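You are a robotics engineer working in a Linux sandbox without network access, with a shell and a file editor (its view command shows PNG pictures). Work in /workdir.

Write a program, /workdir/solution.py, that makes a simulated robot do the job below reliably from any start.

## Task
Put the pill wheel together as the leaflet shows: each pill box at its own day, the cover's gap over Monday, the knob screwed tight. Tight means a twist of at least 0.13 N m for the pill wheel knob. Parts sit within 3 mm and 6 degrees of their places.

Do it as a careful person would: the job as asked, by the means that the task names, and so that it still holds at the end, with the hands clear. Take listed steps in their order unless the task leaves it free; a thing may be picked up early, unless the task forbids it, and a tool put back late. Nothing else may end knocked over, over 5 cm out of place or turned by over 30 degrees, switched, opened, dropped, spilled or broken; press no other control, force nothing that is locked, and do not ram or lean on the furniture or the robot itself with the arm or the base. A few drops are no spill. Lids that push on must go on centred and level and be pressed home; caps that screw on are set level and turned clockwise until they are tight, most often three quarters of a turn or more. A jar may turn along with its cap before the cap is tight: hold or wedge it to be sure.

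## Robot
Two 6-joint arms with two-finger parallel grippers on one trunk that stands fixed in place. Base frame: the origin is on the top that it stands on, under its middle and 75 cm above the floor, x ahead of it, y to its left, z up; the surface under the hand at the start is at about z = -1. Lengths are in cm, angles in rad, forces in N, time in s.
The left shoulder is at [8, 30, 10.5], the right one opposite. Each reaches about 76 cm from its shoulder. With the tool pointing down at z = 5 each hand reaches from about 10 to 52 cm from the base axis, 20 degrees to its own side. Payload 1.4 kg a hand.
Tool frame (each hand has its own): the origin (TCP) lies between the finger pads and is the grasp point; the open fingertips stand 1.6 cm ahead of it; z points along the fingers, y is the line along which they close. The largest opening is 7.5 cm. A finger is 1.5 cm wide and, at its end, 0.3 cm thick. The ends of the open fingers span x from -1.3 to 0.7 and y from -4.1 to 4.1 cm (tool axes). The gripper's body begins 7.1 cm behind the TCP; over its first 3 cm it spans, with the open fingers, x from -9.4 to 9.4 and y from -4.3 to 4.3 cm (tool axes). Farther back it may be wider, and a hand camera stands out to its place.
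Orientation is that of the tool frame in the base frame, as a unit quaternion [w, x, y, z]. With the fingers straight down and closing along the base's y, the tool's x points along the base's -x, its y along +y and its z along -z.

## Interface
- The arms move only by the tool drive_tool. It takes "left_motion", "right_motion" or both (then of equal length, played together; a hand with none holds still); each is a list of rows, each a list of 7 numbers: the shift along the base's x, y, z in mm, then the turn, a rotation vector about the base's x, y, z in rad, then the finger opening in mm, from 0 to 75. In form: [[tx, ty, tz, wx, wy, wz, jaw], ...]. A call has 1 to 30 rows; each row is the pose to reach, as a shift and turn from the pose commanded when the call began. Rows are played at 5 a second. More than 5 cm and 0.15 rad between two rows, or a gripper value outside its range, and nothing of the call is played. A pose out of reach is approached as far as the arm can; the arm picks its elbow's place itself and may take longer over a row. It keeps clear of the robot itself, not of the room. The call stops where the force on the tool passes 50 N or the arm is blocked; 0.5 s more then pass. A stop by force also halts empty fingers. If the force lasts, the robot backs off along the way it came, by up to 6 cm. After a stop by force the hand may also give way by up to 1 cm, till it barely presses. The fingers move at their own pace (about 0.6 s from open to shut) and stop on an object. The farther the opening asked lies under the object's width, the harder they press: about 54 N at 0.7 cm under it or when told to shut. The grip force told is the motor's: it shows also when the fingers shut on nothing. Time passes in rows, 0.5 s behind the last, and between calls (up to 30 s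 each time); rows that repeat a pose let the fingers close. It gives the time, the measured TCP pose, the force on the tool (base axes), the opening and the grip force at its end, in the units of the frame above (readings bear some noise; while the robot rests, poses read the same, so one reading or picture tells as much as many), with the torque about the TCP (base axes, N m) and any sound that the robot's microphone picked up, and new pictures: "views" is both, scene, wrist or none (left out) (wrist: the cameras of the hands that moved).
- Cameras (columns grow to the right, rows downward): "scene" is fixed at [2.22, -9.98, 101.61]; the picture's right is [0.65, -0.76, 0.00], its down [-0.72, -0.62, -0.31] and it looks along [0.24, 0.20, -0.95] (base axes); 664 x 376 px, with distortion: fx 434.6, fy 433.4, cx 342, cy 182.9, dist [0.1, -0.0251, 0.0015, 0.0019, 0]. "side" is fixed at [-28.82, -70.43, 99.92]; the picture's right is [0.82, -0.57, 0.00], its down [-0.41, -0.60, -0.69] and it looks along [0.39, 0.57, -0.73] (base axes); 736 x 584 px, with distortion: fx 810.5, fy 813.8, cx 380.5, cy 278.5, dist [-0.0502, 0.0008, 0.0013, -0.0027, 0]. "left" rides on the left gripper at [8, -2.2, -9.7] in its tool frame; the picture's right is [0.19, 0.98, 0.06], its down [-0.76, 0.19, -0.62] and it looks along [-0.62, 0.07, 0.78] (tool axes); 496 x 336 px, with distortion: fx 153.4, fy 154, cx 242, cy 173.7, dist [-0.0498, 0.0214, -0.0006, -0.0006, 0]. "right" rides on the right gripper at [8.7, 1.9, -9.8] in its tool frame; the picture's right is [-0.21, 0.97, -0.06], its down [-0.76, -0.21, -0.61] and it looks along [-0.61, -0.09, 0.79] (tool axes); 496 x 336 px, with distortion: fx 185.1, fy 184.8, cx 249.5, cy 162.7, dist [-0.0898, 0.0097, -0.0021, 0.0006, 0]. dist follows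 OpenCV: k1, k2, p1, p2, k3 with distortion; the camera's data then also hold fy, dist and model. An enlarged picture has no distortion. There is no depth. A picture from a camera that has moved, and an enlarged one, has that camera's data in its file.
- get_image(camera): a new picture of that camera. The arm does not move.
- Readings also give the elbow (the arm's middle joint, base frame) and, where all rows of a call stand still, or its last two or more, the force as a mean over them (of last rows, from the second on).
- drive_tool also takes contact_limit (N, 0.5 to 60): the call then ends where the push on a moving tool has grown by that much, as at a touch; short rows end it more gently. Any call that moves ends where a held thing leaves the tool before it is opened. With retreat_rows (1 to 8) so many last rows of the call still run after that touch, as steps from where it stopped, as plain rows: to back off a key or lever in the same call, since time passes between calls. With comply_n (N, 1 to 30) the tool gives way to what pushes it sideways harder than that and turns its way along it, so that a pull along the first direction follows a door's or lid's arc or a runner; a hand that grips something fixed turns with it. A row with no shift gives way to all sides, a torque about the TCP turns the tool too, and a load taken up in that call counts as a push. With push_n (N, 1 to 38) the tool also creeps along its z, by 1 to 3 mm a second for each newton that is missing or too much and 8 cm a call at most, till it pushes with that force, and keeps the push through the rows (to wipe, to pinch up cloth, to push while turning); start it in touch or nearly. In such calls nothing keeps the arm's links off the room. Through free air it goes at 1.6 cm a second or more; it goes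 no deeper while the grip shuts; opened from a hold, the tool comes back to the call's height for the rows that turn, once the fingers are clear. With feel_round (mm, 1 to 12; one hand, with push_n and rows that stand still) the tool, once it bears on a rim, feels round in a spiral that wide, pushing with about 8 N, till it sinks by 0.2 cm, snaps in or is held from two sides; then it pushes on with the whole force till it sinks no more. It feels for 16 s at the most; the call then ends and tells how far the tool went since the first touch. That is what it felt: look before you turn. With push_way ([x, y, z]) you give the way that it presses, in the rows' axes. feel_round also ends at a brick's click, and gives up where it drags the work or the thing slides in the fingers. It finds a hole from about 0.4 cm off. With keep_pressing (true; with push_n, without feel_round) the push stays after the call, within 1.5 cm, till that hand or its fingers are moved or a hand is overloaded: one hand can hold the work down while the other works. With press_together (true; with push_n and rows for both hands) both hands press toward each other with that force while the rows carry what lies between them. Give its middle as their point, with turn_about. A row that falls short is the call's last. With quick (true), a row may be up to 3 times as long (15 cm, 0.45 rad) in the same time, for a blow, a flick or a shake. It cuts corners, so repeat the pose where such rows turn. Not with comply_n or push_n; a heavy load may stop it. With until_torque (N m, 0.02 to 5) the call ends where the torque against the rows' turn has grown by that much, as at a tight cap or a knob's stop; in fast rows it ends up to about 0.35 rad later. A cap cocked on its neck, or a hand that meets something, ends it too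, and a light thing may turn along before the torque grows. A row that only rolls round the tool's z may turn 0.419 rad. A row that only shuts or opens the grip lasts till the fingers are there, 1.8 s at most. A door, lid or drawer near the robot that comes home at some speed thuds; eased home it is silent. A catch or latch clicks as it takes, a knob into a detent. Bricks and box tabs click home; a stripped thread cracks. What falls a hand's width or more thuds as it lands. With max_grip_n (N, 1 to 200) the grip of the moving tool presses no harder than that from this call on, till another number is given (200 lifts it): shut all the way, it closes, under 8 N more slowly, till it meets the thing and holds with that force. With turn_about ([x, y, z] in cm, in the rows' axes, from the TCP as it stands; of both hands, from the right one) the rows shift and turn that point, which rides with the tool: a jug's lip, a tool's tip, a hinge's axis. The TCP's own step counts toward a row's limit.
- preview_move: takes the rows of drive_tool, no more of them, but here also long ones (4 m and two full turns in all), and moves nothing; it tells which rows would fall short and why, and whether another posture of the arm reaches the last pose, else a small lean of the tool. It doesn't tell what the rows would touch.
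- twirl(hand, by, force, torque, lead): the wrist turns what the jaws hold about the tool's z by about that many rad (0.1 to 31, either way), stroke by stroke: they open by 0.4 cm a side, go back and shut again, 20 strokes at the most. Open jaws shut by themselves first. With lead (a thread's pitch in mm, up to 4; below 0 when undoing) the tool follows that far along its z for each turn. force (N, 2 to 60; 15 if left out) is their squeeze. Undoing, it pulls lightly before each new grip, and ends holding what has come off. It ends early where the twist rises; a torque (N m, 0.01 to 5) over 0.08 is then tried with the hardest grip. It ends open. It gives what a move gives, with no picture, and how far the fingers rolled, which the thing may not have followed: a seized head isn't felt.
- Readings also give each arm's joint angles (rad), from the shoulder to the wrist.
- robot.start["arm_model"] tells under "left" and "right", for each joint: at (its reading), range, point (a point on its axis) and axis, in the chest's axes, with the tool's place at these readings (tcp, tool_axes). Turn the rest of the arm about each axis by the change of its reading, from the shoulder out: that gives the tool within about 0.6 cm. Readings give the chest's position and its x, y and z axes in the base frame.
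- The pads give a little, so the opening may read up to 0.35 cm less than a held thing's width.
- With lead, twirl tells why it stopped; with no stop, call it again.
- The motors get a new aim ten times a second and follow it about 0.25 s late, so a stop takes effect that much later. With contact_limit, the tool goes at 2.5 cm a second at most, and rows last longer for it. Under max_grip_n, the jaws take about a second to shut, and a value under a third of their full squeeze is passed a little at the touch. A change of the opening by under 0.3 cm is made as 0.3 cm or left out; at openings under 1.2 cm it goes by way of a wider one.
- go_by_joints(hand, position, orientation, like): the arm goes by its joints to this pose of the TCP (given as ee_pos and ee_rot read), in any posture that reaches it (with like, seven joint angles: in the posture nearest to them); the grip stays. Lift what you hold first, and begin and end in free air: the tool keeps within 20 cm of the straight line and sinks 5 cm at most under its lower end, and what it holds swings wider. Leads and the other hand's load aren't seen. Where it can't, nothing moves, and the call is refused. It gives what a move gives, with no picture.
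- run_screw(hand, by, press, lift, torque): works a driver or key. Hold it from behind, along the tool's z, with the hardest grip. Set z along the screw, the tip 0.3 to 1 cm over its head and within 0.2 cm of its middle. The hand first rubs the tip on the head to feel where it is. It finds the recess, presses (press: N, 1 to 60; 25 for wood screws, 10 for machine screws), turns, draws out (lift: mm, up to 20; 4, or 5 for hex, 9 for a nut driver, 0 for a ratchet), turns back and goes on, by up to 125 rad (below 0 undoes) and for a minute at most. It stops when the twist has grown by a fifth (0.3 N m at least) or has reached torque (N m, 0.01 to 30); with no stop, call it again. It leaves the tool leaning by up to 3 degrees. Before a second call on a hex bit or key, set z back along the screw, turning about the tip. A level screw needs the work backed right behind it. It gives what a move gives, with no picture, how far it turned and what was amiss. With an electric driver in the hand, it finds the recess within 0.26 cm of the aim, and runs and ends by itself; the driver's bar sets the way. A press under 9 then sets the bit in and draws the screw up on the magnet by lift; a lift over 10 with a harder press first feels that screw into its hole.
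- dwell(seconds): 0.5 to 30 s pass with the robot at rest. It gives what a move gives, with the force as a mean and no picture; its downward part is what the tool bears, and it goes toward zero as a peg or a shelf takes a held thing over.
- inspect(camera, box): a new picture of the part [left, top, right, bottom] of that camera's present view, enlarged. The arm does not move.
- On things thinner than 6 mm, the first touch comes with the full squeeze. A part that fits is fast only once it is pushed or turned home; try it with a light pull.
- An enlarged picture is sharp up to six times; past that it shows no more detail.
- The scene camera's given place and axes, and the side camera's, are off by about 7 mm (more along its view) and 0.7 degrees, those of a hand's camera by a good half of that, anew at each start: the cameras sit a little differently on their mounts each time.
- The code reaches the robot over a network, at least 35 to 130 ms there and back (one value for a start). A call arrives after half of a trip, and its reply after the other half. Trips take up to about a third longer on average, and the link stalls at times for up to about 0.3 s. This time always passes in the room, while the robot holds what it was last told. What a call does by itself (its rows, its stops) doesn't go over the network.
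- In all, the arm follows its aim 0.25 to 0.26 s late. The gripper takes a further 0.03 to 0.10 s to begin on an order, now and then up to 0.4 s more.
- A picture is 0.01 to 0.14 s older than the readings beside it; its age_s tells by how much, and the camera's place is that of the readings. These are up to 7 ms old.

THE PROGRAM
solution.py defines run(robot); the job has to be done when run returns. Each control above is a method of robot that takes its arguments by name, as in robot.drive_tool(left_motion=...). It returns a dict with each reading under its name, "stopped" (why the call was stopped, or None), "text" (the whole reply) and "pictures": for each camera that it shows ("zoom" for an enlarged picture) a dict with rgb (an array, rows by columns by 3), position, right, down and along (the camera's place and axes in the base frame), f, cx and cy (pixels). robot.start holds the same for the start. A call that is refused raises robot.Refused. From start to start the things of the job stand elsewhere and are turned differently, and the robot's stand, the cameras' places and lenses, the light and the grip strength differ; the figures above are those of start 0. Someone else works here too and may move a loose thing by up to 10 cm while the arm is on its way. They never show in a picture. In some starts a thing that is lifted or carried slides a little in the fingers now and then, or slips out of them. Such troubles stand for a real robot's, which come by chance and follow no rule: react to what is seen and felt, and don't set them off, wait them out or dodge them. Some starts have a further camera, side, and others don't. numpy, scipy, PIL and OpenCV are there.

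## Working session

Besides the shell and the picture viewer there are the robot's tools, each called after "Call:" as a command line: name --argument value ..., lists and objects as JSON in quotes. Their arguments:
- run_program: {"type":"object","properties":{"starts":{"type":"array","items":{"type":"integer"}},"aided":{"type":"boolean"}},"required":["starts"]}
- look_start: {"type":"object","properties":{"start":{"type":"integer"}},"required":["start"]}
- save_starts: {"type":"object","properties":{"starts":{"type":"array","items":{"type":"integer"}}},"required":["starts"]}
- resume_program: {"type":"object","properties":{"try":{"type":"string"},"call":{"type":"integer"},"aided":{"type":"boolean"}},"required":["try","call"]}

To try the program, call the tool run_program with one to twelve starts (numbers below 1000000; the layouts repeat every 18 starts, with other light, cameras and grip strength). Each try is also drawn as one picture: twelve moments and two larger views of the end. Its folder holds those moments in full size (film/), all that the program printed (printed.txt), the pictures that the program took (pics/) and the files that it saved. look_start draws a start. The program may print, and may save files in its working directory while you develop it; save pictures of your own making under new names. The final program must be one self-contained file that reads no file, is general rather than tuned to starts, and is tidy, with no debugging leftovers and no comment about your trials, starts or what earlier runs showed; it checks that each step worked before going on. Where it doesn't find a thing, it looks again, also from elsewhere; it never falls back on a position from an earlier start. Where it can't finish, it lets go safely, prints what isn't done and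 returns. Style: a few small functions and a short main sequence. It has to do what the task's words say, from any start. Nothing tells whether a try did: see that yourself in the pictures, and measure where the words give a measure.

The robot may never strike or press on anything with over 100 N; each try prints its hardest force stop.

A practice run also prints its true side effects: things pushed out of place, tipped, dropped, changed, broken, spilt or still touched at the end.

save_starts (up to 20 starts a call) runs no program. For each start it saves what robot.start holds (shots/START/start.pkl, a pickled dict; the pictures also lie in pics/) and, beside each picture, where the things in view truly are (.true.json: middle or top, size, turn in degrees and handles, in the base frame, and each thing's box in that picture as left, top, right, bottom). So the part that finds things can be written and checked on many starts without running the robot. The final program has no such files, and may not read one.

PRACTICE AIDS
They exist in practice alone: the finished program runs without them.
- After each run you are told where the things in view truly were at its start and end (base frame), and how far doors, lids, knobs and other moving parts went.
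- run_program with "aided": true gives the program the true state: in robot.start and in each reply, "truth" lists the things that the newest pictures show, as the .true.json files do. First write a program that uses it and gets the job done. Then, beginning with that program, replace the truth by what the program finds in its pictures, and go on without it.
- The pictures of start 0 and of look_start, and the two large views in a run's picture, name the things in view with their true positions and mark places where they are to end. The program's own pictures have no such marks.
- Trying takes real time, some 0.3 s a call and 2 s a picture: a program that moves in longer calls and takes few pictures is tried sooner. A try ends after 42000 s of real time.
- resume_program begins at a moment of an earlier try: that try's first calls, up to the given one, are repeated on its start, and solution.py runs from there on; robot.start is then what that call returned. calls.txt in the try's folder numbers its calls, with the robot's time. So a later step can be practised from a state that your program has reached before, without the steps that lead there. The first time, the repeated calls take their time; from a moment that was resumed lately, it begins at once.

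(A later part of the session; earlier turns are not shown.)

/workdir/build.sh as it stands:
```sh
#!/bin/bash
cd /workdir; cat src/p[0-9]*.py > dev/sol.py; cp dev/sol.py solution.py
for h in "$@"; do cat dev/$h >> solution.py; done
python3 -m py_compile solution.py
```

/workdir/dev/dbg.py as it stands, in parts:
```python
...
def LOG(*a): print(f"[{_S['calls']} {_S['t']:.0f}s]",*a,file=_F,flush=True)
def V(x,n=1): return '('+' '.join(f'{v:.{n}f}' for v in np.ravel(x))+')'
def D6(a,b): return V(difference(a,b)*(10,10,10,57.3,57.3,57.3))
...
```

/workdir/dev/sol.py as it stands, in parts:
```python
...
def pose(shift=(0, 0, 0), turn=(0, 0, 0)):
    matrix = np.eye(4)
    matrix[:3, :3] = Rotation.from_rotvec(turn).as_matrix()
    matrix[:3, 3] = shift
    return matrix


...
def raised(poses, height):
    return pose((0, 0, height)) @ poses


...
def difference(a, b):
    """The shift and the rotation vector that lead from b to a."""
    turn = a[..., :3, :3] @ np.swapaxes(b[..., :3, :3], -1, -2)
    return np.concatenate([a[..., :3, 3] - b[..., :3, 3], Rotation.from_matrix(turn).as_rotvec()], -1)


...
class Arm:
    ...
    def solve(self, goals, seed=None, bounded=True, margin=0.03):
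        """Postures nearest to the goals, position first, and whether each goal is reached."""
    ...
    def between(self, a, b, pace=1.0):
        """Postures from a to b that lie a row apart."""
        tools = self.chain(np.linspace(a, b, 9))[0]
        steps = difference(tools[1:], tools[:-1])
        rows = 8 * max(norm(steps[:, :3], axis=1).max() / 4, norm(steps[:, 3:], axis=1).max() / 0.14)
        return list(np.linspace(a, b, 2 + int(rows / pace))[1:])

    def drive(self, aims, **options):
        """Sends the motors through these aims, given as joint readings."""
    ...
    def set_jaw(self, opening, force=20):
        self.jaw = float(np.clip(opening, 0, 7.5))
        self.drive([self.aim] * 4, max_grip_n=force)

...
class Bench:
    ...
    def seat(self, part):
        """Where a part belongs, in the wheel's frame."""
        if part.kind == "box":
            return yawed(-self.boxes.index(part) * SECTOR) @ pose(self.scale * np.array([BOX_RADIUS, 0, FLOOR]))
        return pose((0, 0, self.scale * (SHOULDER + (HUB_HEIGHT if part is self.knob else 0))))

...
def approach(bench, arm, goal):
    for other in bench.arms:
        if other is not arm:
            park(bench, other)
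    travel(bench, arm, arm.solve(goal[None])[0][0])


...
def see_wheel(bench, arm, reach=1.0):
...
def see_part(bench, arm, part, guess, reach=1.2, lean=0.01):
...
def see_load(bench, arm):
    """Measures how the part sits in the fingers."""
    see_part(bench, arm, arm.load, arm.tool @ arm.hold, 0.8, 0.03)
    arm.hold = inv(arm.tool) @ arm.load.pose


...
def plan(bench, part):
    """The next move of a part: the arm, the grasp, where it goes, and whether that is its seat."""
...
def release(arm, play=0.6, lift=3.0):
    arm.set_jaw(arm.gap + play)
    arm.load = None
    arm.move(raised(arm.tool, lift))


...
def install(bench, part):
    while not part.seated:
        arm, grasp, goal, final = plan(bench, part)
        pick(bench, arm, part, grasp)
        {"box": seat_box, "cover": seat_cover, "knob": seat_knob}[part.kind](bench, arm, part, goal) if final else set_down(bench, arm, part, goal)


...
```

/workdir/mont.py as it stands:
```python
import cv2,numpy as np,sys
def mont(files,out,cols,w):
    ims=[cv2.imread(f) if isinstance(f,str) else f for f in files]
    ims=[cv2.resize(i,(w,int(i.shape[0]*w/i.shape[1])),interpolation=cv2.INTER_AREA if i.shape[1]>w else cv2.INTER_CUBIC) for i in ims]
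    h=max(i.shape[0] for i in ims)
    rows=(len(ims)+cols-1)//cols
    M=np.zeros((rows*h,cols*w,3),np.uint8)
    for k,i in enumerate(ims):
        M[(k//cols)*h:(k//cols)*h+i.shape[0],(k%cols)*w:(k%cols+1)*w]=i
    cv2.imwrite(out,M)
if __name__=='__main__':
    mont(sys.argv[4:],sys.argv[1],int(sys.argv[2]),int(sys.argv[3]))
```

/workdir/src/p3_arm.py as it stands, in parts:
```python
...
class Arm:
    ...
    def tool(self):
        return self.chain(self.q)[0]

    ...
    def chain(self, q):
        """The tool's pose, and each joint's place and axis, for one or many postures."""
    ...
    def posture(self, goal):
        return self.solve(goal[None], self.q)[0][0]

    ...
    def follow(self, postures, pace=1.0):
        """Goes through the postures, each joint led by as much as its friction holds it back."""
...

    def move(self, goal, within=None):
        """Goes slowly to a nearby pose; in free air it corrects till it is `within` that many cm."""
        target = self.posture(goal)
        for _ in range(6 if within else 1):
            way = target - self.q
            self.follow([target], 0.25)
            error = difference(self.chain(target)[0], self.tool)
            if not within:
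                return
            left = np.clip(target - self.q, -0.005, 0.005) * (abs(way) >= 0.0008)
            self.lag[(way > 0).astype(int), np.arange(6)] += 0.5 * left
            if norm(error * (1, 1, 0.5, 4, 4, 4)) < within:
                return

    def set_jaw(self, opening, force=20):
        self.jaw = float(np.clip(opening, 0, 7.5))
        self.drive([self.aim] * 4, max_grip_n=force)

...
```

```bash
cd /workdir && python3 - <<'EOF'
import re
p='src/p3_arm.py'; s=open(p).read()
old=s[s.index('    def move(self'):s.index('    def set_jaw')]
new='''    def move(self, goal, within=None, pace=0.12):
        """Goes slowly to a nearby pose; in free air it corrects till it is `within` that many cm."""
        target = self.posture(goal)
        for _ in range(4):
            way = target - self.q
            self.follow([target], pace)
            if not within:
                return
            left = np.clip(target - self.q, -0.006, 0.006) * (abs(way) > 0.002)
            self.lag[(way > 0).astype(int), np.arange(6)] += 0.3 * left
            if norm(difference(self.chain(target)[0], self.tool) * (1, 1, 0.5, 4, 4, 4)) < within:
                return

'''
open(p,'w').write(s.replace(old,new))
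EOF
cat > dev/e1.py <<'EOF'
def bring(bench,arm,place,within=None):
    arm.move(bench.wheel@place@inv(arm.hold),within)
    see_wheel(bench,arm)
    return inv(bench.wheel@bench.seat(arm.load))@arm.tool@arm.hold
def seat_box(bench, arm, box, goal):
    seat0 = bench.seat(box); rng=np.random.default_rng(_S['calls'])
    tip=pose((0.28,0,0),(0,-0.1,0))
    approach(bench, arm, bench.wheel @ raised(seat0@tip, 4.8) @ inv(arm.hold))
    see_load(bench, arm)
    see_wheel(bench, arm, 2.0)
    for k in range(4):
        a=rng.uniform(0,6.28); off=np.array([np.cos(a),np.sin(a),0])*0.13*(k<3); seat=seat0@pose(off)
        bring(bench,arm,raised(seat@tip,2.0),0.3)
        r=[bring(bench,arm,raised(seat@tip,0.55)),bring(bench,arm,seat@pose((-0.15,0,0.35),(0,-0.06,0))),bring(bench,arm,seat0)]
        see_load(bench,arm)
        LOG('RES',box.name,V(off[:2]*10),*[V(x[:3,3]*10) for x in r],D6(inv(bench.wheel@seat0)@box.pose,np.eye(4)))
        if k<3: arm.move(raised(arm.tool,1.0))
    release(arm)
    see_wheel(bench, arm)
    see_part(bench, arm, box, bench.wheel @ seat0, lean=0.1)
    box.seated = True
def _go(b):
    for part in b.boxes[3:]: install(b,part)
    plan(b,b.cover)
EOF
./build.sh dbg.py resume.py e1.py
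```

```text
(no output)
```

Call:
resume_program --try "008_start9" --call 193

```text
start 9: the program ran to its end; ended at 517 s after 224 calls; force stops 0; side effects: the hand isn't clear of pw sunday; picture: runs/011_start9/film.png
truly, at the start (base frame, cm): pill wheel base middle [37.5, -11.9, 3.3], turned -83.0 degrees; monday pill box middle [34.3, 0.1, 1.1], turned 172.0 degrees; tuesday pill box middle [33.9, 15.5, 1.1], turned -74.0 degrees; wednesday pill box middle [38.0, -27.6, 1.1], turned 142.0 degrees; thursday pill box middle [26.4, -31.3, 1.1], turned 89.0 degrees; friday pill box middle [39.9, -44.6, 1.1], turned -75.0 degrees; saturday pill box middle [41.9, 5.4, 1.1], turned -10.0 degrees; sunday pill box middle [19.9, -1.7, 1.1], turned 88.0 degrees; pill wheel cover middle [21.4, -47.3, 0.3], turned 54.0 degrees; pill wheel knob middle [27.8, 15.1, 0.5], turned 131.0 degrees; coaster middle [62.5, 27.3, -0.3], turned -71.0 degrees; pill wheel leaflet middle [60.3, -8.6, 12.7], turned -97.0 degrees; medicine box middle [61.7, -55.9, 0.7], turned -102.0 degrees
truly, at the end (base frame, cm): pill wheel base middle [37.5, -11.9, 3.3], turned -83.0 degrees; monday pill box middle [32.8, -12.5, 2.7], turned -173.0 degrees; tuesday pill box middle [34.1, -8.6, 2.7], turned 135.0 degrees; wednesday pill box middle [37.9, -7.2, 2.7], turned 84.0 degrees; thursday pill box middle [41.8, -9.4, 3.2], turned 31.0 degrees; friday pill box middle [42.2, -13.6, 3.2], turned -19.0 degrees; saturday pill box middle [39.1, -16.3, 2.7], turned -70.0 degrees; sunday pill box middle [34.9, -16.1, 3.2], turned -121.0 degrees; pill wheel cover middle [21.4, -47.3, 0.3], turned 54.0 degrees; pill wheel knob middle [27.8, 15.1, 0.5], turned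 131.0 degrees; pill wheel leaflet middle [60.3, -8.6, 12.7], turned -97.0 degrees
```

```bash
cd /workdir && grep -E 'RES|SET|!!|PLAN|END|Error' $(ls -d runs/* | tail -1)/log.txt
```

```text
[193 252s] PLAN Thursday box right from (26.4 -31.3 -0.5) lean (0) w (3.9) to (42.0 -8.9 1.4) True
[215 280s] RES Thursday box (0.2 -1.3) (3.1 -2.0 6.0) (1.5 -1.7 5.3) (-0.1 -1.0 2.1) (-0.0 -0.7 2.2 0.4 -0.3 0.1)
[225 290s] RES Thursday box (-0.7 1.1) (2.6 0.6 7.0) (0.6 0.2 5.5) (2.9 -0.3 6.8) (3.0 -0.3 6.7 0.3 -1.3 0.1)
[235 300s] RES Thursday box (1.1 0.7) (4.1 0.0 7.5) (3.0 0.1 6.3) (-0.2 -0.5 1.9) (-0.2 -0.4 2.0 0.3 -0.4 -0.3)
[245 311s] RES Thursday box (0.0 0.0) (1.8 -0.5 7.6) (-0.1 -0.2 5.7) (3.4 -0.9 6.8) (3.4 -0.9 6.9 0.2 -0.7 -0.4)
[249 315s] PLAN Friday box right from (39.9 -44.6 -0.5) lean (10) w (3.9) to (42.5 -12.8 1.4) True
[269 342s] RES Friday box (-0.0 -1.3) (2.5 -3.0 8.6) (2.5 -3.0 8.3) (2.5 -2.9 6.9) (2.4 -2.9 7.1 -2.0 -0.5 0.2)
[279 353s] RES Friday box (0.7 -1.1) (3.6 -1.7 6.6) (3.5 -1.8 6.4) (3.4 -1.7 7.0) (3.3 -2.0 7.2 -0.2 -1.8 0.1)
[289 363s] RES Friday box (-1.2 -0.4) (1.1 0.9 5.0) (-0.4 0.5 3.3) (0.2 0.8 0.4) (-0.3 4.6 1.4 -1.1 -1.1 7.0)
[299 374s] RES Friday box (0.0 -0.0) (3.1 -1.2 10.1) (3.1 -1.1 9.8) (3.3 -1.1 8.5) (3.3 -4.8 7.4 -0.0 0.2 -7.1)
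[303 378s] PLAN Saturday box right from (41.9 5.4 -0.5) lean (10) w (3.9) to (39.8 -15.7 1.4) True
[326 410s] RES Saturday box (1.1 -0.6) (4.0 -1.0 6.9) (3.9 -0.9 6.8) (3.7 -0.2 7.2) (3.5 -0.5 7.3 -0.0 -1.0 -0.0)
[336 420s] RES Saturday box (-0.3 -1.3) (2.3 -0.3 6.1) (2.1 -0.3 6.3) (2.0 0.1 7.2) (2.0 0.0 7.3 -0.2 -1.0 -0.1)
[346 430s] RES Saturday box (0.0 -1.3) (2.2 0.4 7.2) (-0.9 0.0 6.6) (-0.1 0.3 1.5) (0.6 0.7 1.4 -1.2 -0.6 -0.3)
[356 441s] RES Saturday box (-0.0 -0.0) (2.1 1.4 6.7) (-0.2 0.9 5.3) (0.5 1.3 1.8) (0.4 1.1 1.8 -0.4 -0.1 0.7)
[360 446s] PLAN Sunday box right from (19.9 -1.7 -0.5) lean (10) w (3.9) to (35.8 -15.4 1.3) True
[383 480s] RES Sunday box (0.6 -1.1) (3.5 -0.4 6.6) (0.5 -0.0 4.8) (0.1 0.1 1.6) (-0.2 0.1 1.9 0.6 -0.0 0.6)
[393 491s] RES Sunday box (0.6 -1.2) (3.2 -1.3 6.1) (2.7 -1.3 6.0) (2.5 -1.1 6.8) (2.4 -2.3 7.5 -0.8 -0.8 -0.0)
[403 502s] RES Sunday box (1.0 0.9) (3.9 1.6 6.5) (3.6 1.4 7.2) (3.0 0.6 8.2) (3.0 0.3 8.4 0.2 0.2 0.1)
[413 512s] RES Sunday box (-0.0 -0.0) (3.4 -0.5 6.9) (3.1 -0.7 7.5) (3.1 -0.8 8.4) (3.1 -0.7 8.4 0.5 -0.0 0.5)
[417 517s] PLAN cover right from (21.6 -47.0 -0.5) lean (0) w (3.8) to (38.2 -11.5 4.6) True
[417 517s] END real 289
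```

```bash
cd /workdir && cat > dev/e1.py <<'EOF'
def bring(bench,arm,place,within=None):
    arm.move(bench.wheel@place@inv(arm.hold),within)
    return inv(bench.wheel@bench.seat(arm.load))@arm.tool@arm.hold
def seat_box(bench, arm, box, goal):
    seat0 = bench.seat(box); rng=np.random.default_rng(_S['calls'])
    w=0.745*bench.scale
    approach(bench, arm, bench.wheel @ raised(seat0, 4.8) @ inv(arm.hold))
    see_load(bench, arm)
    see_wheel(bench, arm, 2.0)
    for k in range(14):
        a=rng.uniform(0,6.28); off=np.array([np.cos(a),np.sin(a),0])*0.1*(3<=k<6); seat=seat0@pose(off)
        if k<3:
            bring(bench,arm,raised(seat,2.0),0.3); see_wheel(bench,arm)
            r=[bring(bench,arm,raised(seat,w-0.25)),bring(bench,arm,seat)]
        else:
            bring(bench,arm,seat@pose((0.25,0,2.0),(0,-0.13,0)),0.3); see_wheel(bench,arm)
            r=[bring(bench,arm,seat@pose((0.25,0,w),(0,-0.13,0))),bring(bench,arm,seat@pose((-0.3,0,w),(0,-0.13,0))),bring(bench,arm,seat@pose((-0.25,0,0)))]
        LOG('RES',box.name[:3],k,'IN ' if r[-1][2,3]<0.4 else 'out',V(off[:2]*10),*[V(x[:3,3]*10) for x in r])
        if k>=7 and r[-1][2,3]<0.4: break
        arm.move(raised(arm.tool,2.8))
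    release(arm)
    see_wheel(bench, arm)
    see_part(bench, arm, box, bench.wheel @ seat0, lean=0.1)
    box.seated = True
def _go(b):
    for part in b.boxes[3:]: install(b,part)
    plan(b,b.cover)
EOF
./build.sh dbg.py resume.py e1.py
```

```text
(no output)
```

Call:
resume_program --try "008_start9" --call 193

```text
start 9: the program ran to its end; ended at 672 s after 252 calls; force stops 0; side effects: the hand isn't clear of pw monday; picture: runs/012_start9/film.png
truly, at the start (base frame, cm): pill wheel base middle [37.5, -11.9, 3.3], turned -83.0 degrees; monday pill box middle [34.3, 0.1, 1.1], turned 172.0 degrees; tuesday pill box middle [33.9, 15.5, 1.1], turned -74.0 degrees; wednesday pill box middle [38.0, -27.6, 1.1], turned 142.0 degrees; thursday pill box middle [26.4, -31.3, 1.1], turned 89.0 degrees; friday pill box middle [39.9, -44.6, 1.1], turned -75.0 degrees; saturday pill box middle [41.9, 5.4, 1.1], turned -10.0 degrees; sunday pill box middle [19.9, -1.7, 1.1], turned 88.0 degrees; pill wheel cover middle [21.4, -47.3, 0.3], turned 54.0 degrees; pill wheel knob middle [27.8, 15.1, 0.5], turned 131.0 degrees; coaster middle [62.5, 27.3, -0.3], turned -71.0 degrees; pill wheel leaflet middle [60.3, -8.6, 12.7], turned -97.0 degrees; medicine box middle [61.7, -55.9, 0.7], turned -102.0 degrees
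truly, at the end (base frame, cm): pill wheel base middle [37.5, -11.9, 3.3], turned -83.0 degrees; monday pill box middle [32.8, -12.5, 2.7], turned -173.0 degrees; tuesday pill box middle [34.1, -8.6, 2.7], turned 135.0 degrees; wednesday pill box middle [37.9, -7.2, 2.7], turned 84.0 degrees; thursday pill box middle [41.5, -9.3, 2.7], turned 33.0 degrees; friday pill box middle [42.0, -13.3, 2.7], turned -19.0 degrees; saturday pill box middle [39.1, -16.3, 2.7], turned -70.0 degrees; sunday pill box middle [35.0, -15.8, 2.7], turned -122.0 degrees; pill wheel cover middle [21.4, -47.3, 0.3], turned 54.0 degrees; pill wheel knob middle [27.8, 15.1, 0.5], turned 131.0 degrees; pill wheel leaflet middle [60.3, -8.6, 12.7], turned -97.0 degrees
```

```bash
cd /workdir && grep -E 'RES|SET|!!|END|Error' $(ls -d runs/* | tail -1)/log.txt | sed 's/^\[[0-9]* [0-9]*s\] *//'; ls $(ls -d runs/* | tail -1)/fit/*.pkl
```

```text
RES Thu 0 out (-0.0 -0.0) (-0.5 -1.9 6.3) (-0.4 -2.3 6.1)
RES Thu 1 out (0.0 -0.0) (-2.0 -0.8 6.4) (-1.8 -1.3 6.0)
RES Thu 2 out (-0.0 -0.0) (-1.1 -0.1 6.2) (-1.1 -0.3 6.0)
RES Thu 3 IN  (0.2 1.0) (3.3 1.1 6.9) (-1.7 -0.2 10.2) (-0.3 0.9 0.2)
RES Thu 4 out (1.0 0.1) (4.2 2.1 6.9) (-0.0 0.1 8.6) (2.5 1.1 6.2)
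RES Thu 5 IN  (0.3 1.0) (3.8 2.1 5.0) (0.3 0.4 8.4) (-0.7 1.4 1.2)
RES Thu 6 IN  (0.0 0.0) (2.7 0.1 6.0) (-0.3 -0.9 7.9) (-0.7 1.0 0.9)
RES Thu 7 IN  (-0.0 0.0) (1.9 1.3 6.5) (-0.2 -0.1 8.1) (-0.5 1.1 0.1)
RES Fri 0 out (-0.0 0.0) (-2.1 -0.1 6.1) (-1.9 -0.1 6.1)
RES Fri 1 out (-0.0 0.0) (-3.0 -0.2 7.0) (-1.3 -1.6 6.8)
RES Fri 2 IN  (-0.0 0.0) (-1.6 1.5 3.9) (0.7 -0.8 2.1)
RES Fri 3 IN  (1.0 0.2) (4.0 1.3 6.7) (-0.9 0.8 7.5) (-0.1 -0.3 1.0)
RES Fri 4 out (-1.0 -0.1) (2.8 -0.0 6.6) (-1.7 0.9 8.9) (0.1 2.1 6.4)
RES Fri 5 out (0.6 0.8) (3.4 2.2 7.9) (-0.8 0.7 8.1) (0.1 2.6 6.6)
RES Fri 6 IN  (-0.0 -0.0) (2.8 -0.1 6.2) (-0.3 0.9 7.8) (0.2 -0.6 1.4)
RES Fri 7 IN  (0.0 -0.0) (3.4 0.1 6.0) (-0.4 0.7 7.3) (0.2 -0.4 0.9)
RES Sat 0 out (-0.0 -0.0) (-0.4 -3.2 6.6) (-0.2 -3.0 6.5)
RES Sat 1 out (0.0 0.0) (-0.8 -3.3 6.2) (0.6 -3.0 6.2)
RES Sat 2 out (-0.0 -0.0) (-0.6 -2.7 6.6) (0.4 -2.6 6.2)
RES Sat 3 IN  (0.6 0.8) (2.1 0.2 7.5) (-0.4 1.2 6.2) (0.4 1.0 1.8)
RES Sat 4 out (0.1 -1.0) (3.3 -3.5 8.6) (-1.7 -0.1 9.4) (-0.6 -0.2 7.0)
RES Sat 5 IN  (0.8 0.6) (4.2 0.5 7.2) (-0.5 0.9 8.2) (0.6 1.2 2.6)
RES Sat 6 out (0.0 -0.0) (2.2 -2.1 9.3) (-2.0 -0.8 9.3) (-0.9 -1.2 6.7)
RES Sat 7 out (-0.0 -0.0) (3.5 -2.5 8.6) (-0.2 -1.7 9.1) (-2.7 0.5 6.7)
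RES Sat 8 IN  (-0.0 -0.0) (3.7 0.3 7.3) (-0.3 1.1 7.3) (0.6 1.0 2.8)
RES Sun 0 out (-0.0 0.0) (1.2 -0.6 6.3) (0.8 -1.3 5.4)
RES Sun 1 out (-0.0 0.0) (1.0 -0.3 5.9) (0.4 -1.2 5.4)
RES Sun 2 out (0.0 -0.0) (-0.5 -0.2 6.1) (0.4 0.8 5.7)
RES Sun 3 out (0.7 0.7) (2.1 0.3 9.1) (-1.1 0.7 7.6) (-1.5 2.0 4.4)
RES Sun 4 out (1.0 -0.2) (2.4 0.0 8.5) (-1.8 0.0 8.8) (-1.3 -0.4 6.6)
RES Sun 5 out (-0.9 0.5) (2.5 0.8 7.6) (-1.0 -0.3 7.0) (-1.7 1.9 4.7)
RES Sun 6 out (-0.0 -0.0) (3.3 -0.1 7.6) (-1.0 -0.2 8.0) (-1.3 2.2 4.4)
RES Sun 7 IN  (-0.0 0.0) (3.6 -0.2 6.6) (-0.9 -0.4 7.9) (-1.1 1.9 3.9)
END real 480
runs/012_start9/fit/state193.pkl
runs/012_start9/fit/state256.pkl
runs/012_start9/fit/state315.pkl
runs/012_start9/fit/state384.pkl
runs/012_start9/fit/state445.pkl
```

```bash
cd /workdir && cat > dev/e1.py <<'EOF'
def trim(arm,goal):
    q=arm.q; J=[0,1,3]
    for _ in range(3):
        tool,places,axes=arm.chain(q); at=(tool@arm.hold)[:3,3]
        q[J]+=np.linalg.solve(np.cross(axes[J],at-places[J]).T,goal-at)
    return q
def where(bench,arm): return inv(bench.wheel@bench.seat(arm.load))@arm.tool@arm.hold
def enter(bench,arm,mouth):
    n=0
    for look in range(5):
        see_wheel(bench,arm)
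        for k in range(6):
            way=(trim(arm,(bench.wheel@mouth)[:3,3])-arm.q)*[1,0,0,1,0,0]
            if abs(way).max()<(0.0012 if k else 0.0016): break
            target=arm.q+way; arm.follow([target],0.12); n+=1
            left=np.clip(target-arm.q,-0.006,0.006)*(abs(way)>=0.0008)
            arm.lag[(way>0).astype(int),np.arange(6)]+=0.6*left
            LOG('   fine',V(way[[0,3]]*1000),V((target-arm.q)*1000))
        if k==0: break
    q=arm.q; q[1]=trim(arm,(bench.wheel@raised(mouth,-0.45))[:3,3])[1]
    r0=where(bench,arm)
    arm.follow([q],0.08)
    return r0,where(bench,arm),n,look
def seat_box(bench, arm, box, goal):
    seat = bench.seat(box); w=0.745*bench.scale
    approach(bench, arm, bench.wheel @ raised(seat, 4.8) @ inv(arm.hold))
    see_load(bench, arm)
    see_wheel(bench, arm, 2.0)
    for k in range(8):
        arm.move(bench.wheel@raised(seat,w+0.45)@inv(arm.hold),0.25); see_load(bench,arm)
        r0,r,n,look=enter(bench,arm,raised(seat,w))
        LOG('RES',box.name[:3],k,'IN ' if r[2,3]<0.45 else 'out',V(r0[:3,3]*10),D6(r,np.eye(4)),n,look)
        if k>=3 and r[2,3]<0.45: break
        arm.move(raised(arm.tool,2.0))
    arm.move(bench.wheel@seat@inv(arm.hold)); see_wheel(bench,arm)
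    release(arm)
    see_wheel(bench, arm)
    see_part(bench, arm, box, bench.wheel @ seat, lean=0.1)
    box.seated = True
def _go(b):
    for part in b.boxes[3:]: install(b,part)
    plan(b,b.cover)
EOF
./build.sh dbg.py resume.py e1.py
```

```text
(no output)
```

Call:
resume_program --try "008_start9" --call 193

```text
start 9: the program ran to its end; ended at 759 s after 436 calls; force stops 0; side effects: the hand isn't clear of pw monday; picture: runs/013_start9/film.png
truly, at the start (base frame, cm): pill wheel base middle [37.5, -11.9, 3.3], turned -83.0 degrees; monday pill box middle [34.3, 0.1, 1.1], turned 172.0 degrees; tuesday pill box middle [33.9, 15.5, 1.1], turned -74.0 degrees; wednesday pill box middle [38.0, -27.6, 1.1], turned 142.0 degrees; thursday pill box middle [26.4, -31.3, 1.1], turned 89.0 degrees; friday pill box middle [39.9, -44.6, 1.1], turned -75.0 degrees; saturday pill box middle [41.9, 5.4, 1.1], turned -10.0 degrees; sunday pill box middle [19.9, -1.7, 1.1], turned 88.0 degrees; pill wheel cover middle [21.4, -47.3, 0.3], turned 54.0 degrees; pill wheel knob middle [27.8, 15.1, 0.5], turned 131.0 degrees; coaster middle [62.5, 27.3, -0.3], turned -71.0 degrees; pill wheel leaflet middle [60.3, -8.6, 12.7], turned -97.0 degrees; medicine box middle [61.7, -55.9, 0.7], turned -102.0 degrees
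truly, at the end (base frame, cm): pill wheel base middle [37.5, -11.9, 3.3], turned -83.0 degrees; monday pill box middle [32.8, -12.5, 2.7], turned -173.0 degrees; tuesday pill box middle [34.1, -8.6, 2.7], turned 135.0 degrees; wednesday pill box middle [37.9, -7.2, 2.7], turned 84.0 degrees; thursday pill box middle [41.4, -9.4, 2.7], turned 33.0 degrees; friday pill box middle [41.8, -13.4, 2.7], turned -19.0 degrees; saturday pill box middle [39.0, -16.4, 2.7], turned -70.0 degrees; sunday pill box middle [35.0, -15.9, 2.7], turned -122.0 degrees; pill wheel cover middle [21.4, -47.3, 0.3], turned 54.0 degrees; pill wheel knob middle [27.8, 15.1, 0.5], turned 131.0 degrees; pill wheel leaflet middle [60.3, -8.6, 12.7], turned -97.0 degrees
```

```bash
cd /workdir && R=$(ls -d runs/* | tail -1); grep -E 'RES|SET|!!|END|Error' $R/log.txt | sed 's/^\[[0-9]* [0-9]*s\] *//'; grep fine $R/log.txt | sed 's/^\[[0-9]* [0-9]*s\] *//' | head -30;  ls $R/fit/*.pkl
```

```text
RES Thu 0 out (0.8 0.1 9.6) (-0.3 -0.3 6.4 0.2 1.0 -0.5) 16 3
RES Thu 1 IN  (0.7 -0.1 11.3) (-0.5 -1.0 4.3 0.2 0.1 0.1) 7 2
RES Thu 2 IN  (0.6 -0.2 11.3) (-0.8 0.7 2.6 0.2 0.9 0.3) 10 2
RES Thu 3 IN  (1.3 -0.3 13.3) (-0.5 0.7 3.4 0.0 1.4 -0.3) 22 4
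RES Fri 0 out (0.2 0.6 11.1) (-0.2 -0.2 4.9 -0.5 -0.2 -0.1) 6 1
RES Fri 1 IN  (0.7 0.6 10.2) (-0.4 0.5 4.4 -0.6 0.6 0.9) 15 3
RES Fri 2 IN  (0.2 1.0 12.3) (-0.6 0.9 4.2 -0.2 0.3 -0.6) 6 1
RES Fri 3 IN  (0.5 0.5 11.0) (-0.2 0.4 4.4 -0.2 0.9 0.1) 16 3
RES Sat 0 out (0.2 1.2 11.9) (1.2 -0.5 4.9 -1.1 0.3 -0.2) 3 1
RES Sat 1 out (0.3 1.2 13.2) (-0.2 -0.7 5.5 -1.0 0.2 -0.2) 18 3
RES Sat 2 IN  (-0.5 1.2 10.3) (-0.3 -0.2 3.7 -1.5 0.1 0.5) 25 4
RES Sat 3 IN  (0.2 0.8 11.2) (0.4 0.6 3.7 -0.5 -0.4 -0.1) 1 1
RES Sun 0 out (-1.2 1.1 12.3) (-0.3 -1.2 5.7 -1.7 -1.1 0.3) 16 3
RES Sun 1 out (-1.3 1.1 12.3) (0.1 0.7 6.4 -1.0 -1.0 0.0) 6 2
RES Sun 2 out (-1.5 1.1 12.5) (0.4 0.0 5.8 -0.7 -0.6 -0.1) 18 4
RES Sun 3 out (-1.5 0.6 11.6) (-0.1 -0.5 6.0 -0.9 -0.3 -0.3) 0 0
RES Sun 4 out (-0.9 0.7 10.7) (0.1 -0.7 5.5 -0.7 -0.6 -0.2) 13 3
RES Sun 5 out (-1.3 0.9 12.5) (-0.0 -0.6 6.1 -0.8 -0.2 -0.1) 11 2
RES Sun 6 out (-1.1 1.2 11.4) (0.2 0.2 6.0 -0.3 -0.5 0.1) 4 1
RES Sun 7 out (-0.9 0.6 11.1) (0.8 0.3 5.4 -0.7 -0.8 -0.0) 2 1
END real 518
fine (5.3 -3.4) (5.0 0.3 0.2 -2.4 1.2 1.4)
fine (4.4 -2.3) (1.7 0.9 -1.5 9.8 1.5 -0.1)
fine (1.0 8.6) (0.8 -0.5 0.9 6.6 -1.2 -0.2)
fine (1.4 7.4) (1.0 -1.2 2.1 -1.9 1.0 -0.2)
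fine (1.6 1.7) (1.6 0.0 0.0 1.7 0.0 0.0)
fine (1.6 1.7) (0.7 0.7 -1.1 2.1 0.0 -0.9)
fine (0.7 1.2) (2.1 -0.9 1.6 -2.3 0.3 1.5)
fine (2.0 -1.1) (-7.4 3.5 -5.8 5.5 -1.7 -2.4)
fine (-6.7 0.4) (2.5 -2.2 3.2 -2.0 1.4 2.0)
fine (1.9 0.7) (-2.1 1.3 -1.7 1.2 0.1 0.5)
fine (-4.3 -2.0) (3.1 -1.8 3.0 -3.2 -0.1 0.3)
fine (3.2 -0.6) (-1.4 0.4 -0.9 -1.5 -1.1 -1.8)
fine (-0.9 -2.1) (3.7 0.9 -2.9 4.3 0.8 0.1)
fine (3.4 1.6) (-1.6 -1.0 1.0 -1.1 0.4 1.3)
fine (-1.7 -0.4) (2.4 2.2 -3.3 3.4 -0.4 -2.2)
fine (2.5 0.7) (-1.3 0.5 -0.7 1.1 0.1 0.7)
fine (0.1 -7.8) (0.1 1.0 -0.4 -7.2 -1.6 -0.0)
fine (0.8 -7.6) (1.2 1.5 -2.5 4.9 1.5 2.0)
fine (0.5 2.4) (0.4 0.5 -0.6 0.9 -1.2 -1.8)
fine (-0.1 3.3) (-0.0 -0.4 0.6 3.0 -0.0 0.1)
fine (-0.0 3.6) (0.2 -0.2 0.3 -2.1 0.7 0.3)
fine (-0.1 -1.9) (1.3 0.7 -1.4 1.5 -0.3 -1.4)
fine (1.4 0.5) (-0.4 -1.2 2.1 -2.0 -1.2 0.9)
fine (0.3 -8.6) (1.2 -1.7 4.8 -8.6 2.4 0.9)
fine (0.1 -4.2) (-0.1 1.4 -1.9 -0.8 -0.3 -2.0)
fine (0.0 -2.3) (0.0 0.0 0.0 -2.3 0.0 0.0)
fine (0.0 -2.3) (0.0 0.0 0.0 -2.3 0.0 0.0)
fine (0.0 -2.3) (-1.8 0.6 -0.9 -1.9 0.0 -0.1)
fine (-1.8 -2.8) (1.0 0.4 0.5 4.7 -1.1 0.9)
fine (0.2 3.9) (-1.0 1.7 -3.9 6.2 0.0 -1.2)
runs/013_start9/fit/state193.pkl
runs/013_start9/fit/state299.pkl
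runs/013_start9/fit/state388.pkl
runs/013_start9/fit/state484.pkl
runs/013_start9/fit/state629.pkl
```

```bash
cd /workdir && R=runs/013_start9; grep -E 'see Sun|RES Sun' $R/log.txt | cut -c1-130; tail -8 $R/log.txt | cut -c1-130; ls $R/fit/*.jpg | tail -8 | tr '\n' ' '; python3 mont.py v/a.jpg 2 760 $(ls $R/fit/*.jpg | tail -6 | sed -n '1p;2p;5p;6p')
```

```text
[487 597s]   see Sun 0.71 d (3.6 2.9 -2.1 0.2 0.4 1.4) z (-0.21)
[489 599s]   see Sun 0.71 d (1.2 -0.5 0.0 0.2 0.1 -0.5) z (-0.21)
[493 606s]   see Sun 0.76 d (0.4 0.3 0.1 0.1 -0.3 0.2) z (1.43)
[496 614s]   see Sun 0.76 d (1.1 -0.5 -0.8 0.2 -1.2 0.0) seat (-0.1 1.7 46.9 1.2 0.6 0.4)
[499 617s]   see Sun 0.92 d (-0.9 0.6 0.9 0.3 1.1 -0.1) seat (-0.1 -2.4 12.7 -1.0 -0.3 0.4)
[520 640s] RES Sun 0 out (-1.2 1.1 12.3) (-0.3 -1.2 5.7 -1.7 -1.1 0.3) 16 3
[523 643s]   see Sun 0.94 d (-0.1 0.0 0.1 0.1 0.3 -0.1) seat (-1.1 1.1 12.2 0.1 0.1 0.0)
[533 654s] RES Sun 1 out (-1.3 1.1 12.3) (0.1 0.7 6.4 -1.0 -1.0 0.0) 6 2
[536 657s]   see Sun 0.91 d (-0.2 0.0 0.1 0.1 0.4 -0.0) seat (0.3 0.2 12.6 -0.2 0.0 0.1)
[560 682s] RES Sun 2 out (-1.5 1.1 12.5) (0.4 0.0 5.8 -0.7 -0.6 -0.1) 18 4
[563 686s]   see Sun 0.95 d (0.1 0.0 0.0 0.0 -0.2 0.0) seat (-1.0 0.8 11.1 0.2 0.2 -0.2)
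[565 688s] RES Sun 3 out (-1.5 0.6 11.6) (-0.1 -0.5 6.0 -0.9 -0.3 -0.3) 0 0
[568 692s]   see Sun 0.92 d (-0.0 -0.0 0.0 -0.0 0.1 -0.0) seat (0.2 0.3 11.3 -0.1 -0.0 -0.2)
[586 711s] RES Sun 4 out (-0.9 0.7 10.7) (0.1 -0.7 5.5 -0.7 -0.6 -0.2) 13 3
[589 714s]   see Sun 0.95 d (-0.0 0.0 0.0 0.1 0.1 0.0) seat (-1.8 0.4 12.4 0.0 0.5 0.2)
[604 731s] RES Sun 5 out (-1.3 0.9 12.5) (-0.0 -0.6 6.1 -0.8 -0.2 -0.1) 11 2
[607 734s]   see Sun 0.95 d (0.1 0.0 -0.0 0.0 -0.1 0.0) seat (-1.2 0.8 11.0 0.4 0.2 0.2)
[614 742s] RES Sun 6 out (-1.1 1.2 11.4) (0.2 0.2 6.0 -0.3 -0.5 0.1) 4 1
[617 746s]   see Sun 0.90 d (-0.1 -0.0 0.0 -0.1 0.2 -0.0) seat (0.1 -0.6 12.1 -0.3 -0.3 0.2)
[622 750s] RES Sun 7 out (-0.9 0.6 11.1) (0.8 0.3 5.4 -0.7 -0.8 -0.0) 2 1
[629 759s]   see Sun 0.91 d (0.4 0.5 -0.3 0.4 -0.0 0.1) seat (-0.6 0.1 -0.3 -0.2 0.3 0.1)
[620 748s]    fine (4.5 1.0) (0.1 0.4 -0.9 0.3 -1.6 -0.5)
[621 748s]   wheel 0.95 d (0.4 -0.5 0.2 -0.2 -0.2 -0.2) load (-0.9 0.6 11.1 -0.1 0.0 0.1)
[622 750s] RES Sun 7 out (-0.9 0.6 11.1) (0.8 0.3 5.4 -0.7 -0.8 -0.0) 2 1
[625 754s]   wheel 1.00 d (0.2 0.2 -0.7 -0.2 0.2 0.2) load (2.0 -1.5 7.4 -0.1 -0.2 -0.2)
[628 759s]   wheel 0.88 d (0.4 -0.5 1.0 -0.1 -0.2 -0.1)
[629 759s]   see Sun 0.91 d (0.4 0.5 -0.3 0.4 -0.0 0.1) seat (-0.6 0.1 -0.3 -0.2 0.3 0.1)
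[629 759s] PLAN cover right from (21.6 -47.0 -0.5) lean (0) w (3.8) to (38.1 -11.4 4.5) True
[629 759s] END real 518
runs/013_start9/fit/608.jpg runs/013_start9/fit/613.jpg runs/013_start9/fit/617.jpg runs/013_start9/fit/618.jpg runs/013_start9/fit/621.jpg runs/013_start9/fit/625.jpg runs/013_start9/fit/628.jpg runs/013_start9/fit/629.jpg 
```

View /workdir/v/a.jpg

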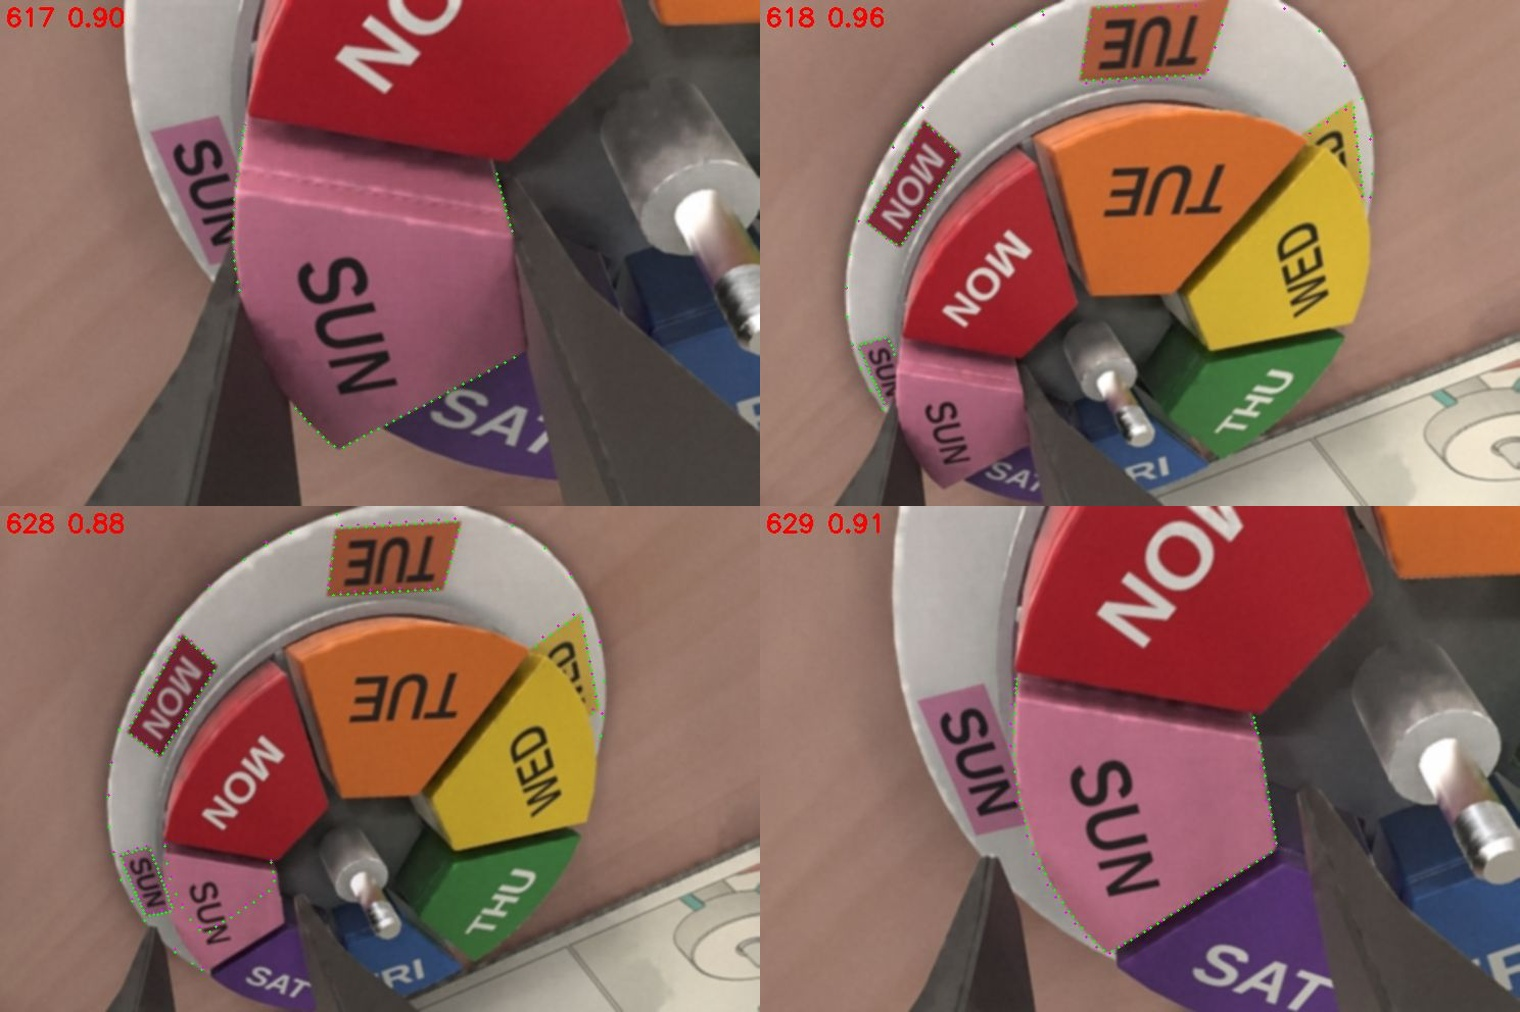

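```bash
cd /workdir && cat > dev/e1.py <<'EOF'
def where(bench,arm): return inv(bench.wheel@bench.seat(arm.load))@arm.tool@arm.hold
def bring(bench,arm,place,within=None):
    arm.move(bench.wheel@place@inv(arm.hold),within)
    return where(bench,arm)
def resync(arm):
    way=np.array([.03,-.06,-.05,.05,.04,.04])
    arm.drive(arm.between(arm.aim,arm.aim+way,.12)+[arm.aim+way]*2)
    new=arm.reading+np.where(way>0,arm.lag[1],arm.lag[0]); LOG('  resync',V((new-arm.aim)*1000)); arm.aim=new
def push(bench,arm,places):
    aims=[arm.aim]
    for p in places: aims+=arm.between(aims[-1],arm.posture(bench.wheel@p@inv(arm.hold))-arm.bias+arm.lag.mean(0),.08)
    arm.drive(aims[1:]+aims[-1:]*2)
    return where(bench,arm)
def seat_box(bench, arm, box, goal):
    seat0 = bench.seat(box); w=0.745*bench.scale; rng=np.random.default_rng(_S['calls'])
    approach(bench, arm, bench.wheel @ raised(seat0, 4.8) @ inv(arm.hold))
    see_load(bench, arm)
    see_wheel(bench, arm, 2.0)
    for k in range(10):
        a=rng.uniform(0,6.28); off=np.array([np.cos(a),np.sin(a),0])*0.13*(k<6); seat=seat0@pose(off)
        if k in(3,4,5):
            bring(bench,arm,raised(seat,w+.3),.2); see_wheel(bench,arm); r=[where(bench,arm)]
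            try: arm.drive([arm.aim]*2,push_n=6,feel_round=5,push_way=[0,0,-1])
            except Setback as e: LOG(e)
            LOG('TXT',[l for l in arm.reply['text'].split('\n') if not l.startswith(('left','chest','right_e','right_j'))])
            r.append(where(bench,arm)); see_wheel(bench,arm)
        else:
            T=lambda x,z,t=-0.16:seat@pose((x,0,z),(0,t,0))
            bring(bench,arm,T(.6,1.6),.3); see_wheel(bench,arm)
            r=[bring(bench,arm,T(.6,.3)),bring(bench,arm,T(-.6,.25)),bring(bench,arm,T(-.5,-.2,0)),bring(bench,arm,T(0,-.2,0))]
        LOG('RES',box.name[:3],k,'IN ' if r[-1][2,3]<0.35 else 'out',V(off[:2]*10),*[V(x[:3,3]*10) for x in r])
        if k>=6 and r[-1][2,3]<0.35: break
        arm.move(raised(arm.tool,4.6))
        if k in(3,4,5): resync(arm); bring(bench,arm,raised(seat0,4.5),.3)
        see_load(bench,arm); see_wheel(bench,arm)
    release(arm)
    see_wheel(bench, arm)
    see_part(bench, arm, box, bench.wheel @ seat0, lean=0.1)
    box.seated = True
def _go(b):
    b.arms[1].lag=np.array([[-4.5,-27,-22,-11,-12,-8],[4.5,16,13,13,12,12]])/1000
    for part in b.boxes[3:]: install(b,part)
    plan(b,b.cover)
EOF
./build.sh dbg.py resume.py e1.py
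```

```text
(no output)
```

Call:
resume_program --try "008_start9" --call 193

```text
start 9: the program ran to its end; ended at 471 s after 112 calls; force stops 0; side effects: none; picture: runs/014_start9/film.png
truly, at the start (base frame, cm): pill wheel base middle [37.5, -11.9, 3.3], turned -83.0 degrees; monday pill box middle [34.3, 0.1, 1.1], turned 172.0 degrees; tuesday pill box middle [33.9, 15.5, 1.1], turned -74.0 degrees; wednesday pill box middle [38.0, -27.6, 1.1], turned 142.0 degrees; thursday pill box middle [26.4, -31.3, 1.1], turned 89.0 degrees; friday pill box middle [39.9, -44.6, 1.1], turned -75.0 degrees; saturday pill box middle [41.9, 5.4, 1.1], turned -10.0 degrees; sunday pill box middle [19.9, -1.7, 1.1], turned 88.0 degrees; pill wheel cover middle [21.4, -47.3, 0.3], turned 54.0 degrees; pill wheel knob middle [27.8, 15.1, 0.5], turned 131.0 degrees; coaster middle [62.5, 27.3, -0.3], turned -71.0 degrees; pill wheel leaflet middle [60.3, -8.6, 12.7], turned -97.0 degrees; medicine box middle [61.7, -55.9, 0.7], turned -102.0 degrees
truly, at the end (base frame, cm): pill wheel base middle [37.5, -11.9, 3.3], turned -83.0 degrees; monday pill box middle [32.8, -12.5, 2.7], turned -173.0 degrees; tuesday pill box middle [34.0, -8.6, 2.7], turned 136.0 degrees; wednesday pill box middle [38.2, -7.7, 3.5], turned 85.0 degrees; thursday pill box middle [41.4, -9.8, 3.7], turned 48.0 degrees; friday pill box middle [39.9, -44.6, 1.1], turned -75.0 degrees; saturday pill box middle [41.9, 5.4, 1.1], turned -10.0 degrees; sunday pill box middle [19.9, -1.7, 1.1], turned 88.0 degrees; pill wheel cover middle [21.4, -47.3, 0.3], turned 54.0 degrees; pill wheel knob middle [27.8, 15.1, 0.5], turned 131.0 degrees; pill wheel leaflet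 middle [60.3, -8.6, 12.7], turned -97.0 degrees; coaster middle [62.5, 27.3, -0.3], turned -71.0 degrees
~^^^^^^^^^^^^^^^^^^^^^^^^^^^^^^^^^^^^^^^^^^^^^^^^
  File "solution.py", line 880, in f
    try: o=g(*a,**k)
           ~^^^^^^^^
  File "solution.py", line 594, in see_part
    raise Setback(f"the {part.name} is not where it should be")
<run_path>.Setback: the Thursday box is not where it should be
```

```bash
cd /workdir && R=$(ls -d runs/* | tail -1); grep -E 'RES|SET|END|Error|resync' $R/log.txt | sed 's/^\[[0-9]* [0-9]*s\] *//'; grep -E 'TXT|!!' $R/log.txt | head -4 | cut -c1-600
```

```text
RES Thu 0 out (1.3 -0.1) (7.1 0.5 4.6) (1.3 -1.2 5.9) (2.1 -0.3 5.6) (2.3 -0.4 5.9)
RES Thu 1 IN  (-1.3 -0.3) (1.3 -0.9 2.5) (1.9 -0.3 6.0) (-1.4 1.0 0.3) (-0.5 0.7 -1.2)
RES Thu 2 IN  (-1.3 0.1) (4.3 2.2 4.3) (2.1 0.4 6.5) (-1.8 1.1 0.1) (-0.2 0.4 0.0)
RES Thu 3 out (-1.1 -0.7) (-1.3 -1.8 10.0) (-1.3 -2.7 5.7)
resync (-28.0 23.9 32.7 -60.3 0.4 -25.2)
RES Thu 4 IN  (-0.5 -1.2) (-1.9 -0.2 9.3) (1.7 2.0 -1.7)
resync (8.9 37.6 132.2 -175.9 -5.6 2.8)
RES Thu 5 out (-1.3 -0.2) (-1.6 3.5 30.3) (-4.3 -9.7 8.1)
resync (-5.2 3.4 -20.8 16.3 3.1 -3.1)
RES Thu 6 out (0.0 0.0) (10.0 -0.1 4.6) (7.6 -3.6 5.9) (6.7 -2.0 5.4) (7.1 -1.9 5.5)
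RES Thu 7 out (-0.0 -0.0) (9.8 -0.9 4.5) (9.1 -4.0 7.4) (8.3 -3.2 5.0) (9.1 -2.3 5.4)
RES Thu 8 out (0.0 -0.0) (9.5 -1.0 4.7) (6.7 -3.8 7.0) (6.2 -3.0 5.1) (7.3 -1.9 5.5)
RES Thu 9 out (0.0 -0.0) (11.0 -1.1 4.7) (9.6 -3.5 7.3) (9.4 -1.9 5.2) (9.4 -1.2 5.5)
SETBACK see_part the Thursday box is not where it should be share 0.24
END real 281
[234 335s] !! drive_tool None ['the right tool went since the first touch: [0.0, 0.14, 0.0]']
[234 335s] TXT ['t: 334.9', 'right_wrist_force: [-7.8, -2.2, 7.2]', 'right_mean force: [-0.37, -0.84, 7.84]', 'right_torque: [-0.27, 0.02, -0.09]', 'right_finger_gap: 3.89', 'right_grasp_force: 18.7', "right joints allow a turn about the tool's z of: [0.524, -3.491]", 'the right tool went since the first touch: [0.0, 0.14, 0.0]']
[245 368s] !! drive_tool None ['the right tool went since the first touch: [0.0, 0.07, -0.02]']
[245 368s] TXT ['t: 367.6', 'right_wrist_force: [-7.8, -4.4, 7.6]', 'right_mean force: [-0.55, -0.93, 7.08]', 'right_torque: [0.0, 0.04, -0.11]', 'right_finger_gap: 3.89', 'right_grasp_force: 18.5', "right joints allow a turn about the tool's z of: [0.524, -3.491]", 'the right tool went since the first touch: [0.0, 0.07, -0.02]']
```

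```bash
cd /workdir && cat > dev/e1.py <<'EOF'
def where(bench,arm): return inv(bench.wheel@bench.seat(arm.load))@arm.tool@arm.hold
def bring(bench,arm,place,within=None):
    arm.move(bench.wheel@place@inv(arm.hold),within)
    return where(bench,arm)
def seat_box(bench, arm, box, goal):
    seat0 = bench.seat(box); w=0.745*bench.scale; rng=np.random.default_rng(_S['calls'])
    approach(bench, arm, bench.wheel @ raised(seat0, 4.8) @ inv(arm.hold))
    see_load(bench, arm)
    see_wheel(bench, arm, 2.0)
    def peek(g):
        try: see_part(bench,arm,box,bench.wheel@g,0.8,0.1)
        except Setback: return np.eye(4)*9
        return inv(bench.wheel@seat0)@box.pose
    for k in range(8):
        a=rng.uniform(0,6.28); off=np.array([np.cos(a),np.sin(a),0])*0.13*(k<3); seat=seat0@pose(off)
        T=lambda x,z,t=-0.14:seat@pose((x,0,z),(0,t,0))
        bring(bench,arm,T(.5,1.3),.2); see_wheel(bench,arm)
        h=[bring(bench,arm,T(.5,.45))]
        arm.set_jaw(arm.gap+.7); r=[peek(T(.5,.4))]
        h+=[bring(bench,arm,T(-.35,.45))]; r+=[peek(T(0,.3,-.1))]
        h+=[bring(bench,arm,T(0,.2,0))]; see_wheel(bench,arm); r+=[peek(T(0,.1,0))]
        LOG('RES',box.name[:3],k,'IN ' if r[-1][2,3]<0.2 else 'out',V(off[:2]*10),*[V(x[:3,3]*10,0) for x in h],'|',*[V(difference(x,np.eye(4))[:5]*(10,10,10,57,57),0) if x[3,3]==1 else '-' for x in r])
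        if k>=3 and r[-1][2,3]<0.2: break
        arm.set_jaw(0); arm.hold=inv(arm.tool)@box.pose
        arm.move(raised(arm.tool,4.4))
        see_load(bench,arm); see_wheel(bench,arm)
    release(arm,0)
    box.seated = True
def _go(b):
    b.arms[1].lag=np.array([[-4.5,-27,-22,-11,-12,-8],[4.5,16,13,13,12,12]])/1000
    for part in b.boxes[3:]: install(b,part)
    plan(b,b.cover)
EOF
./build.sh dbg.py resume.py e1.py
```

```text
(no output)
```

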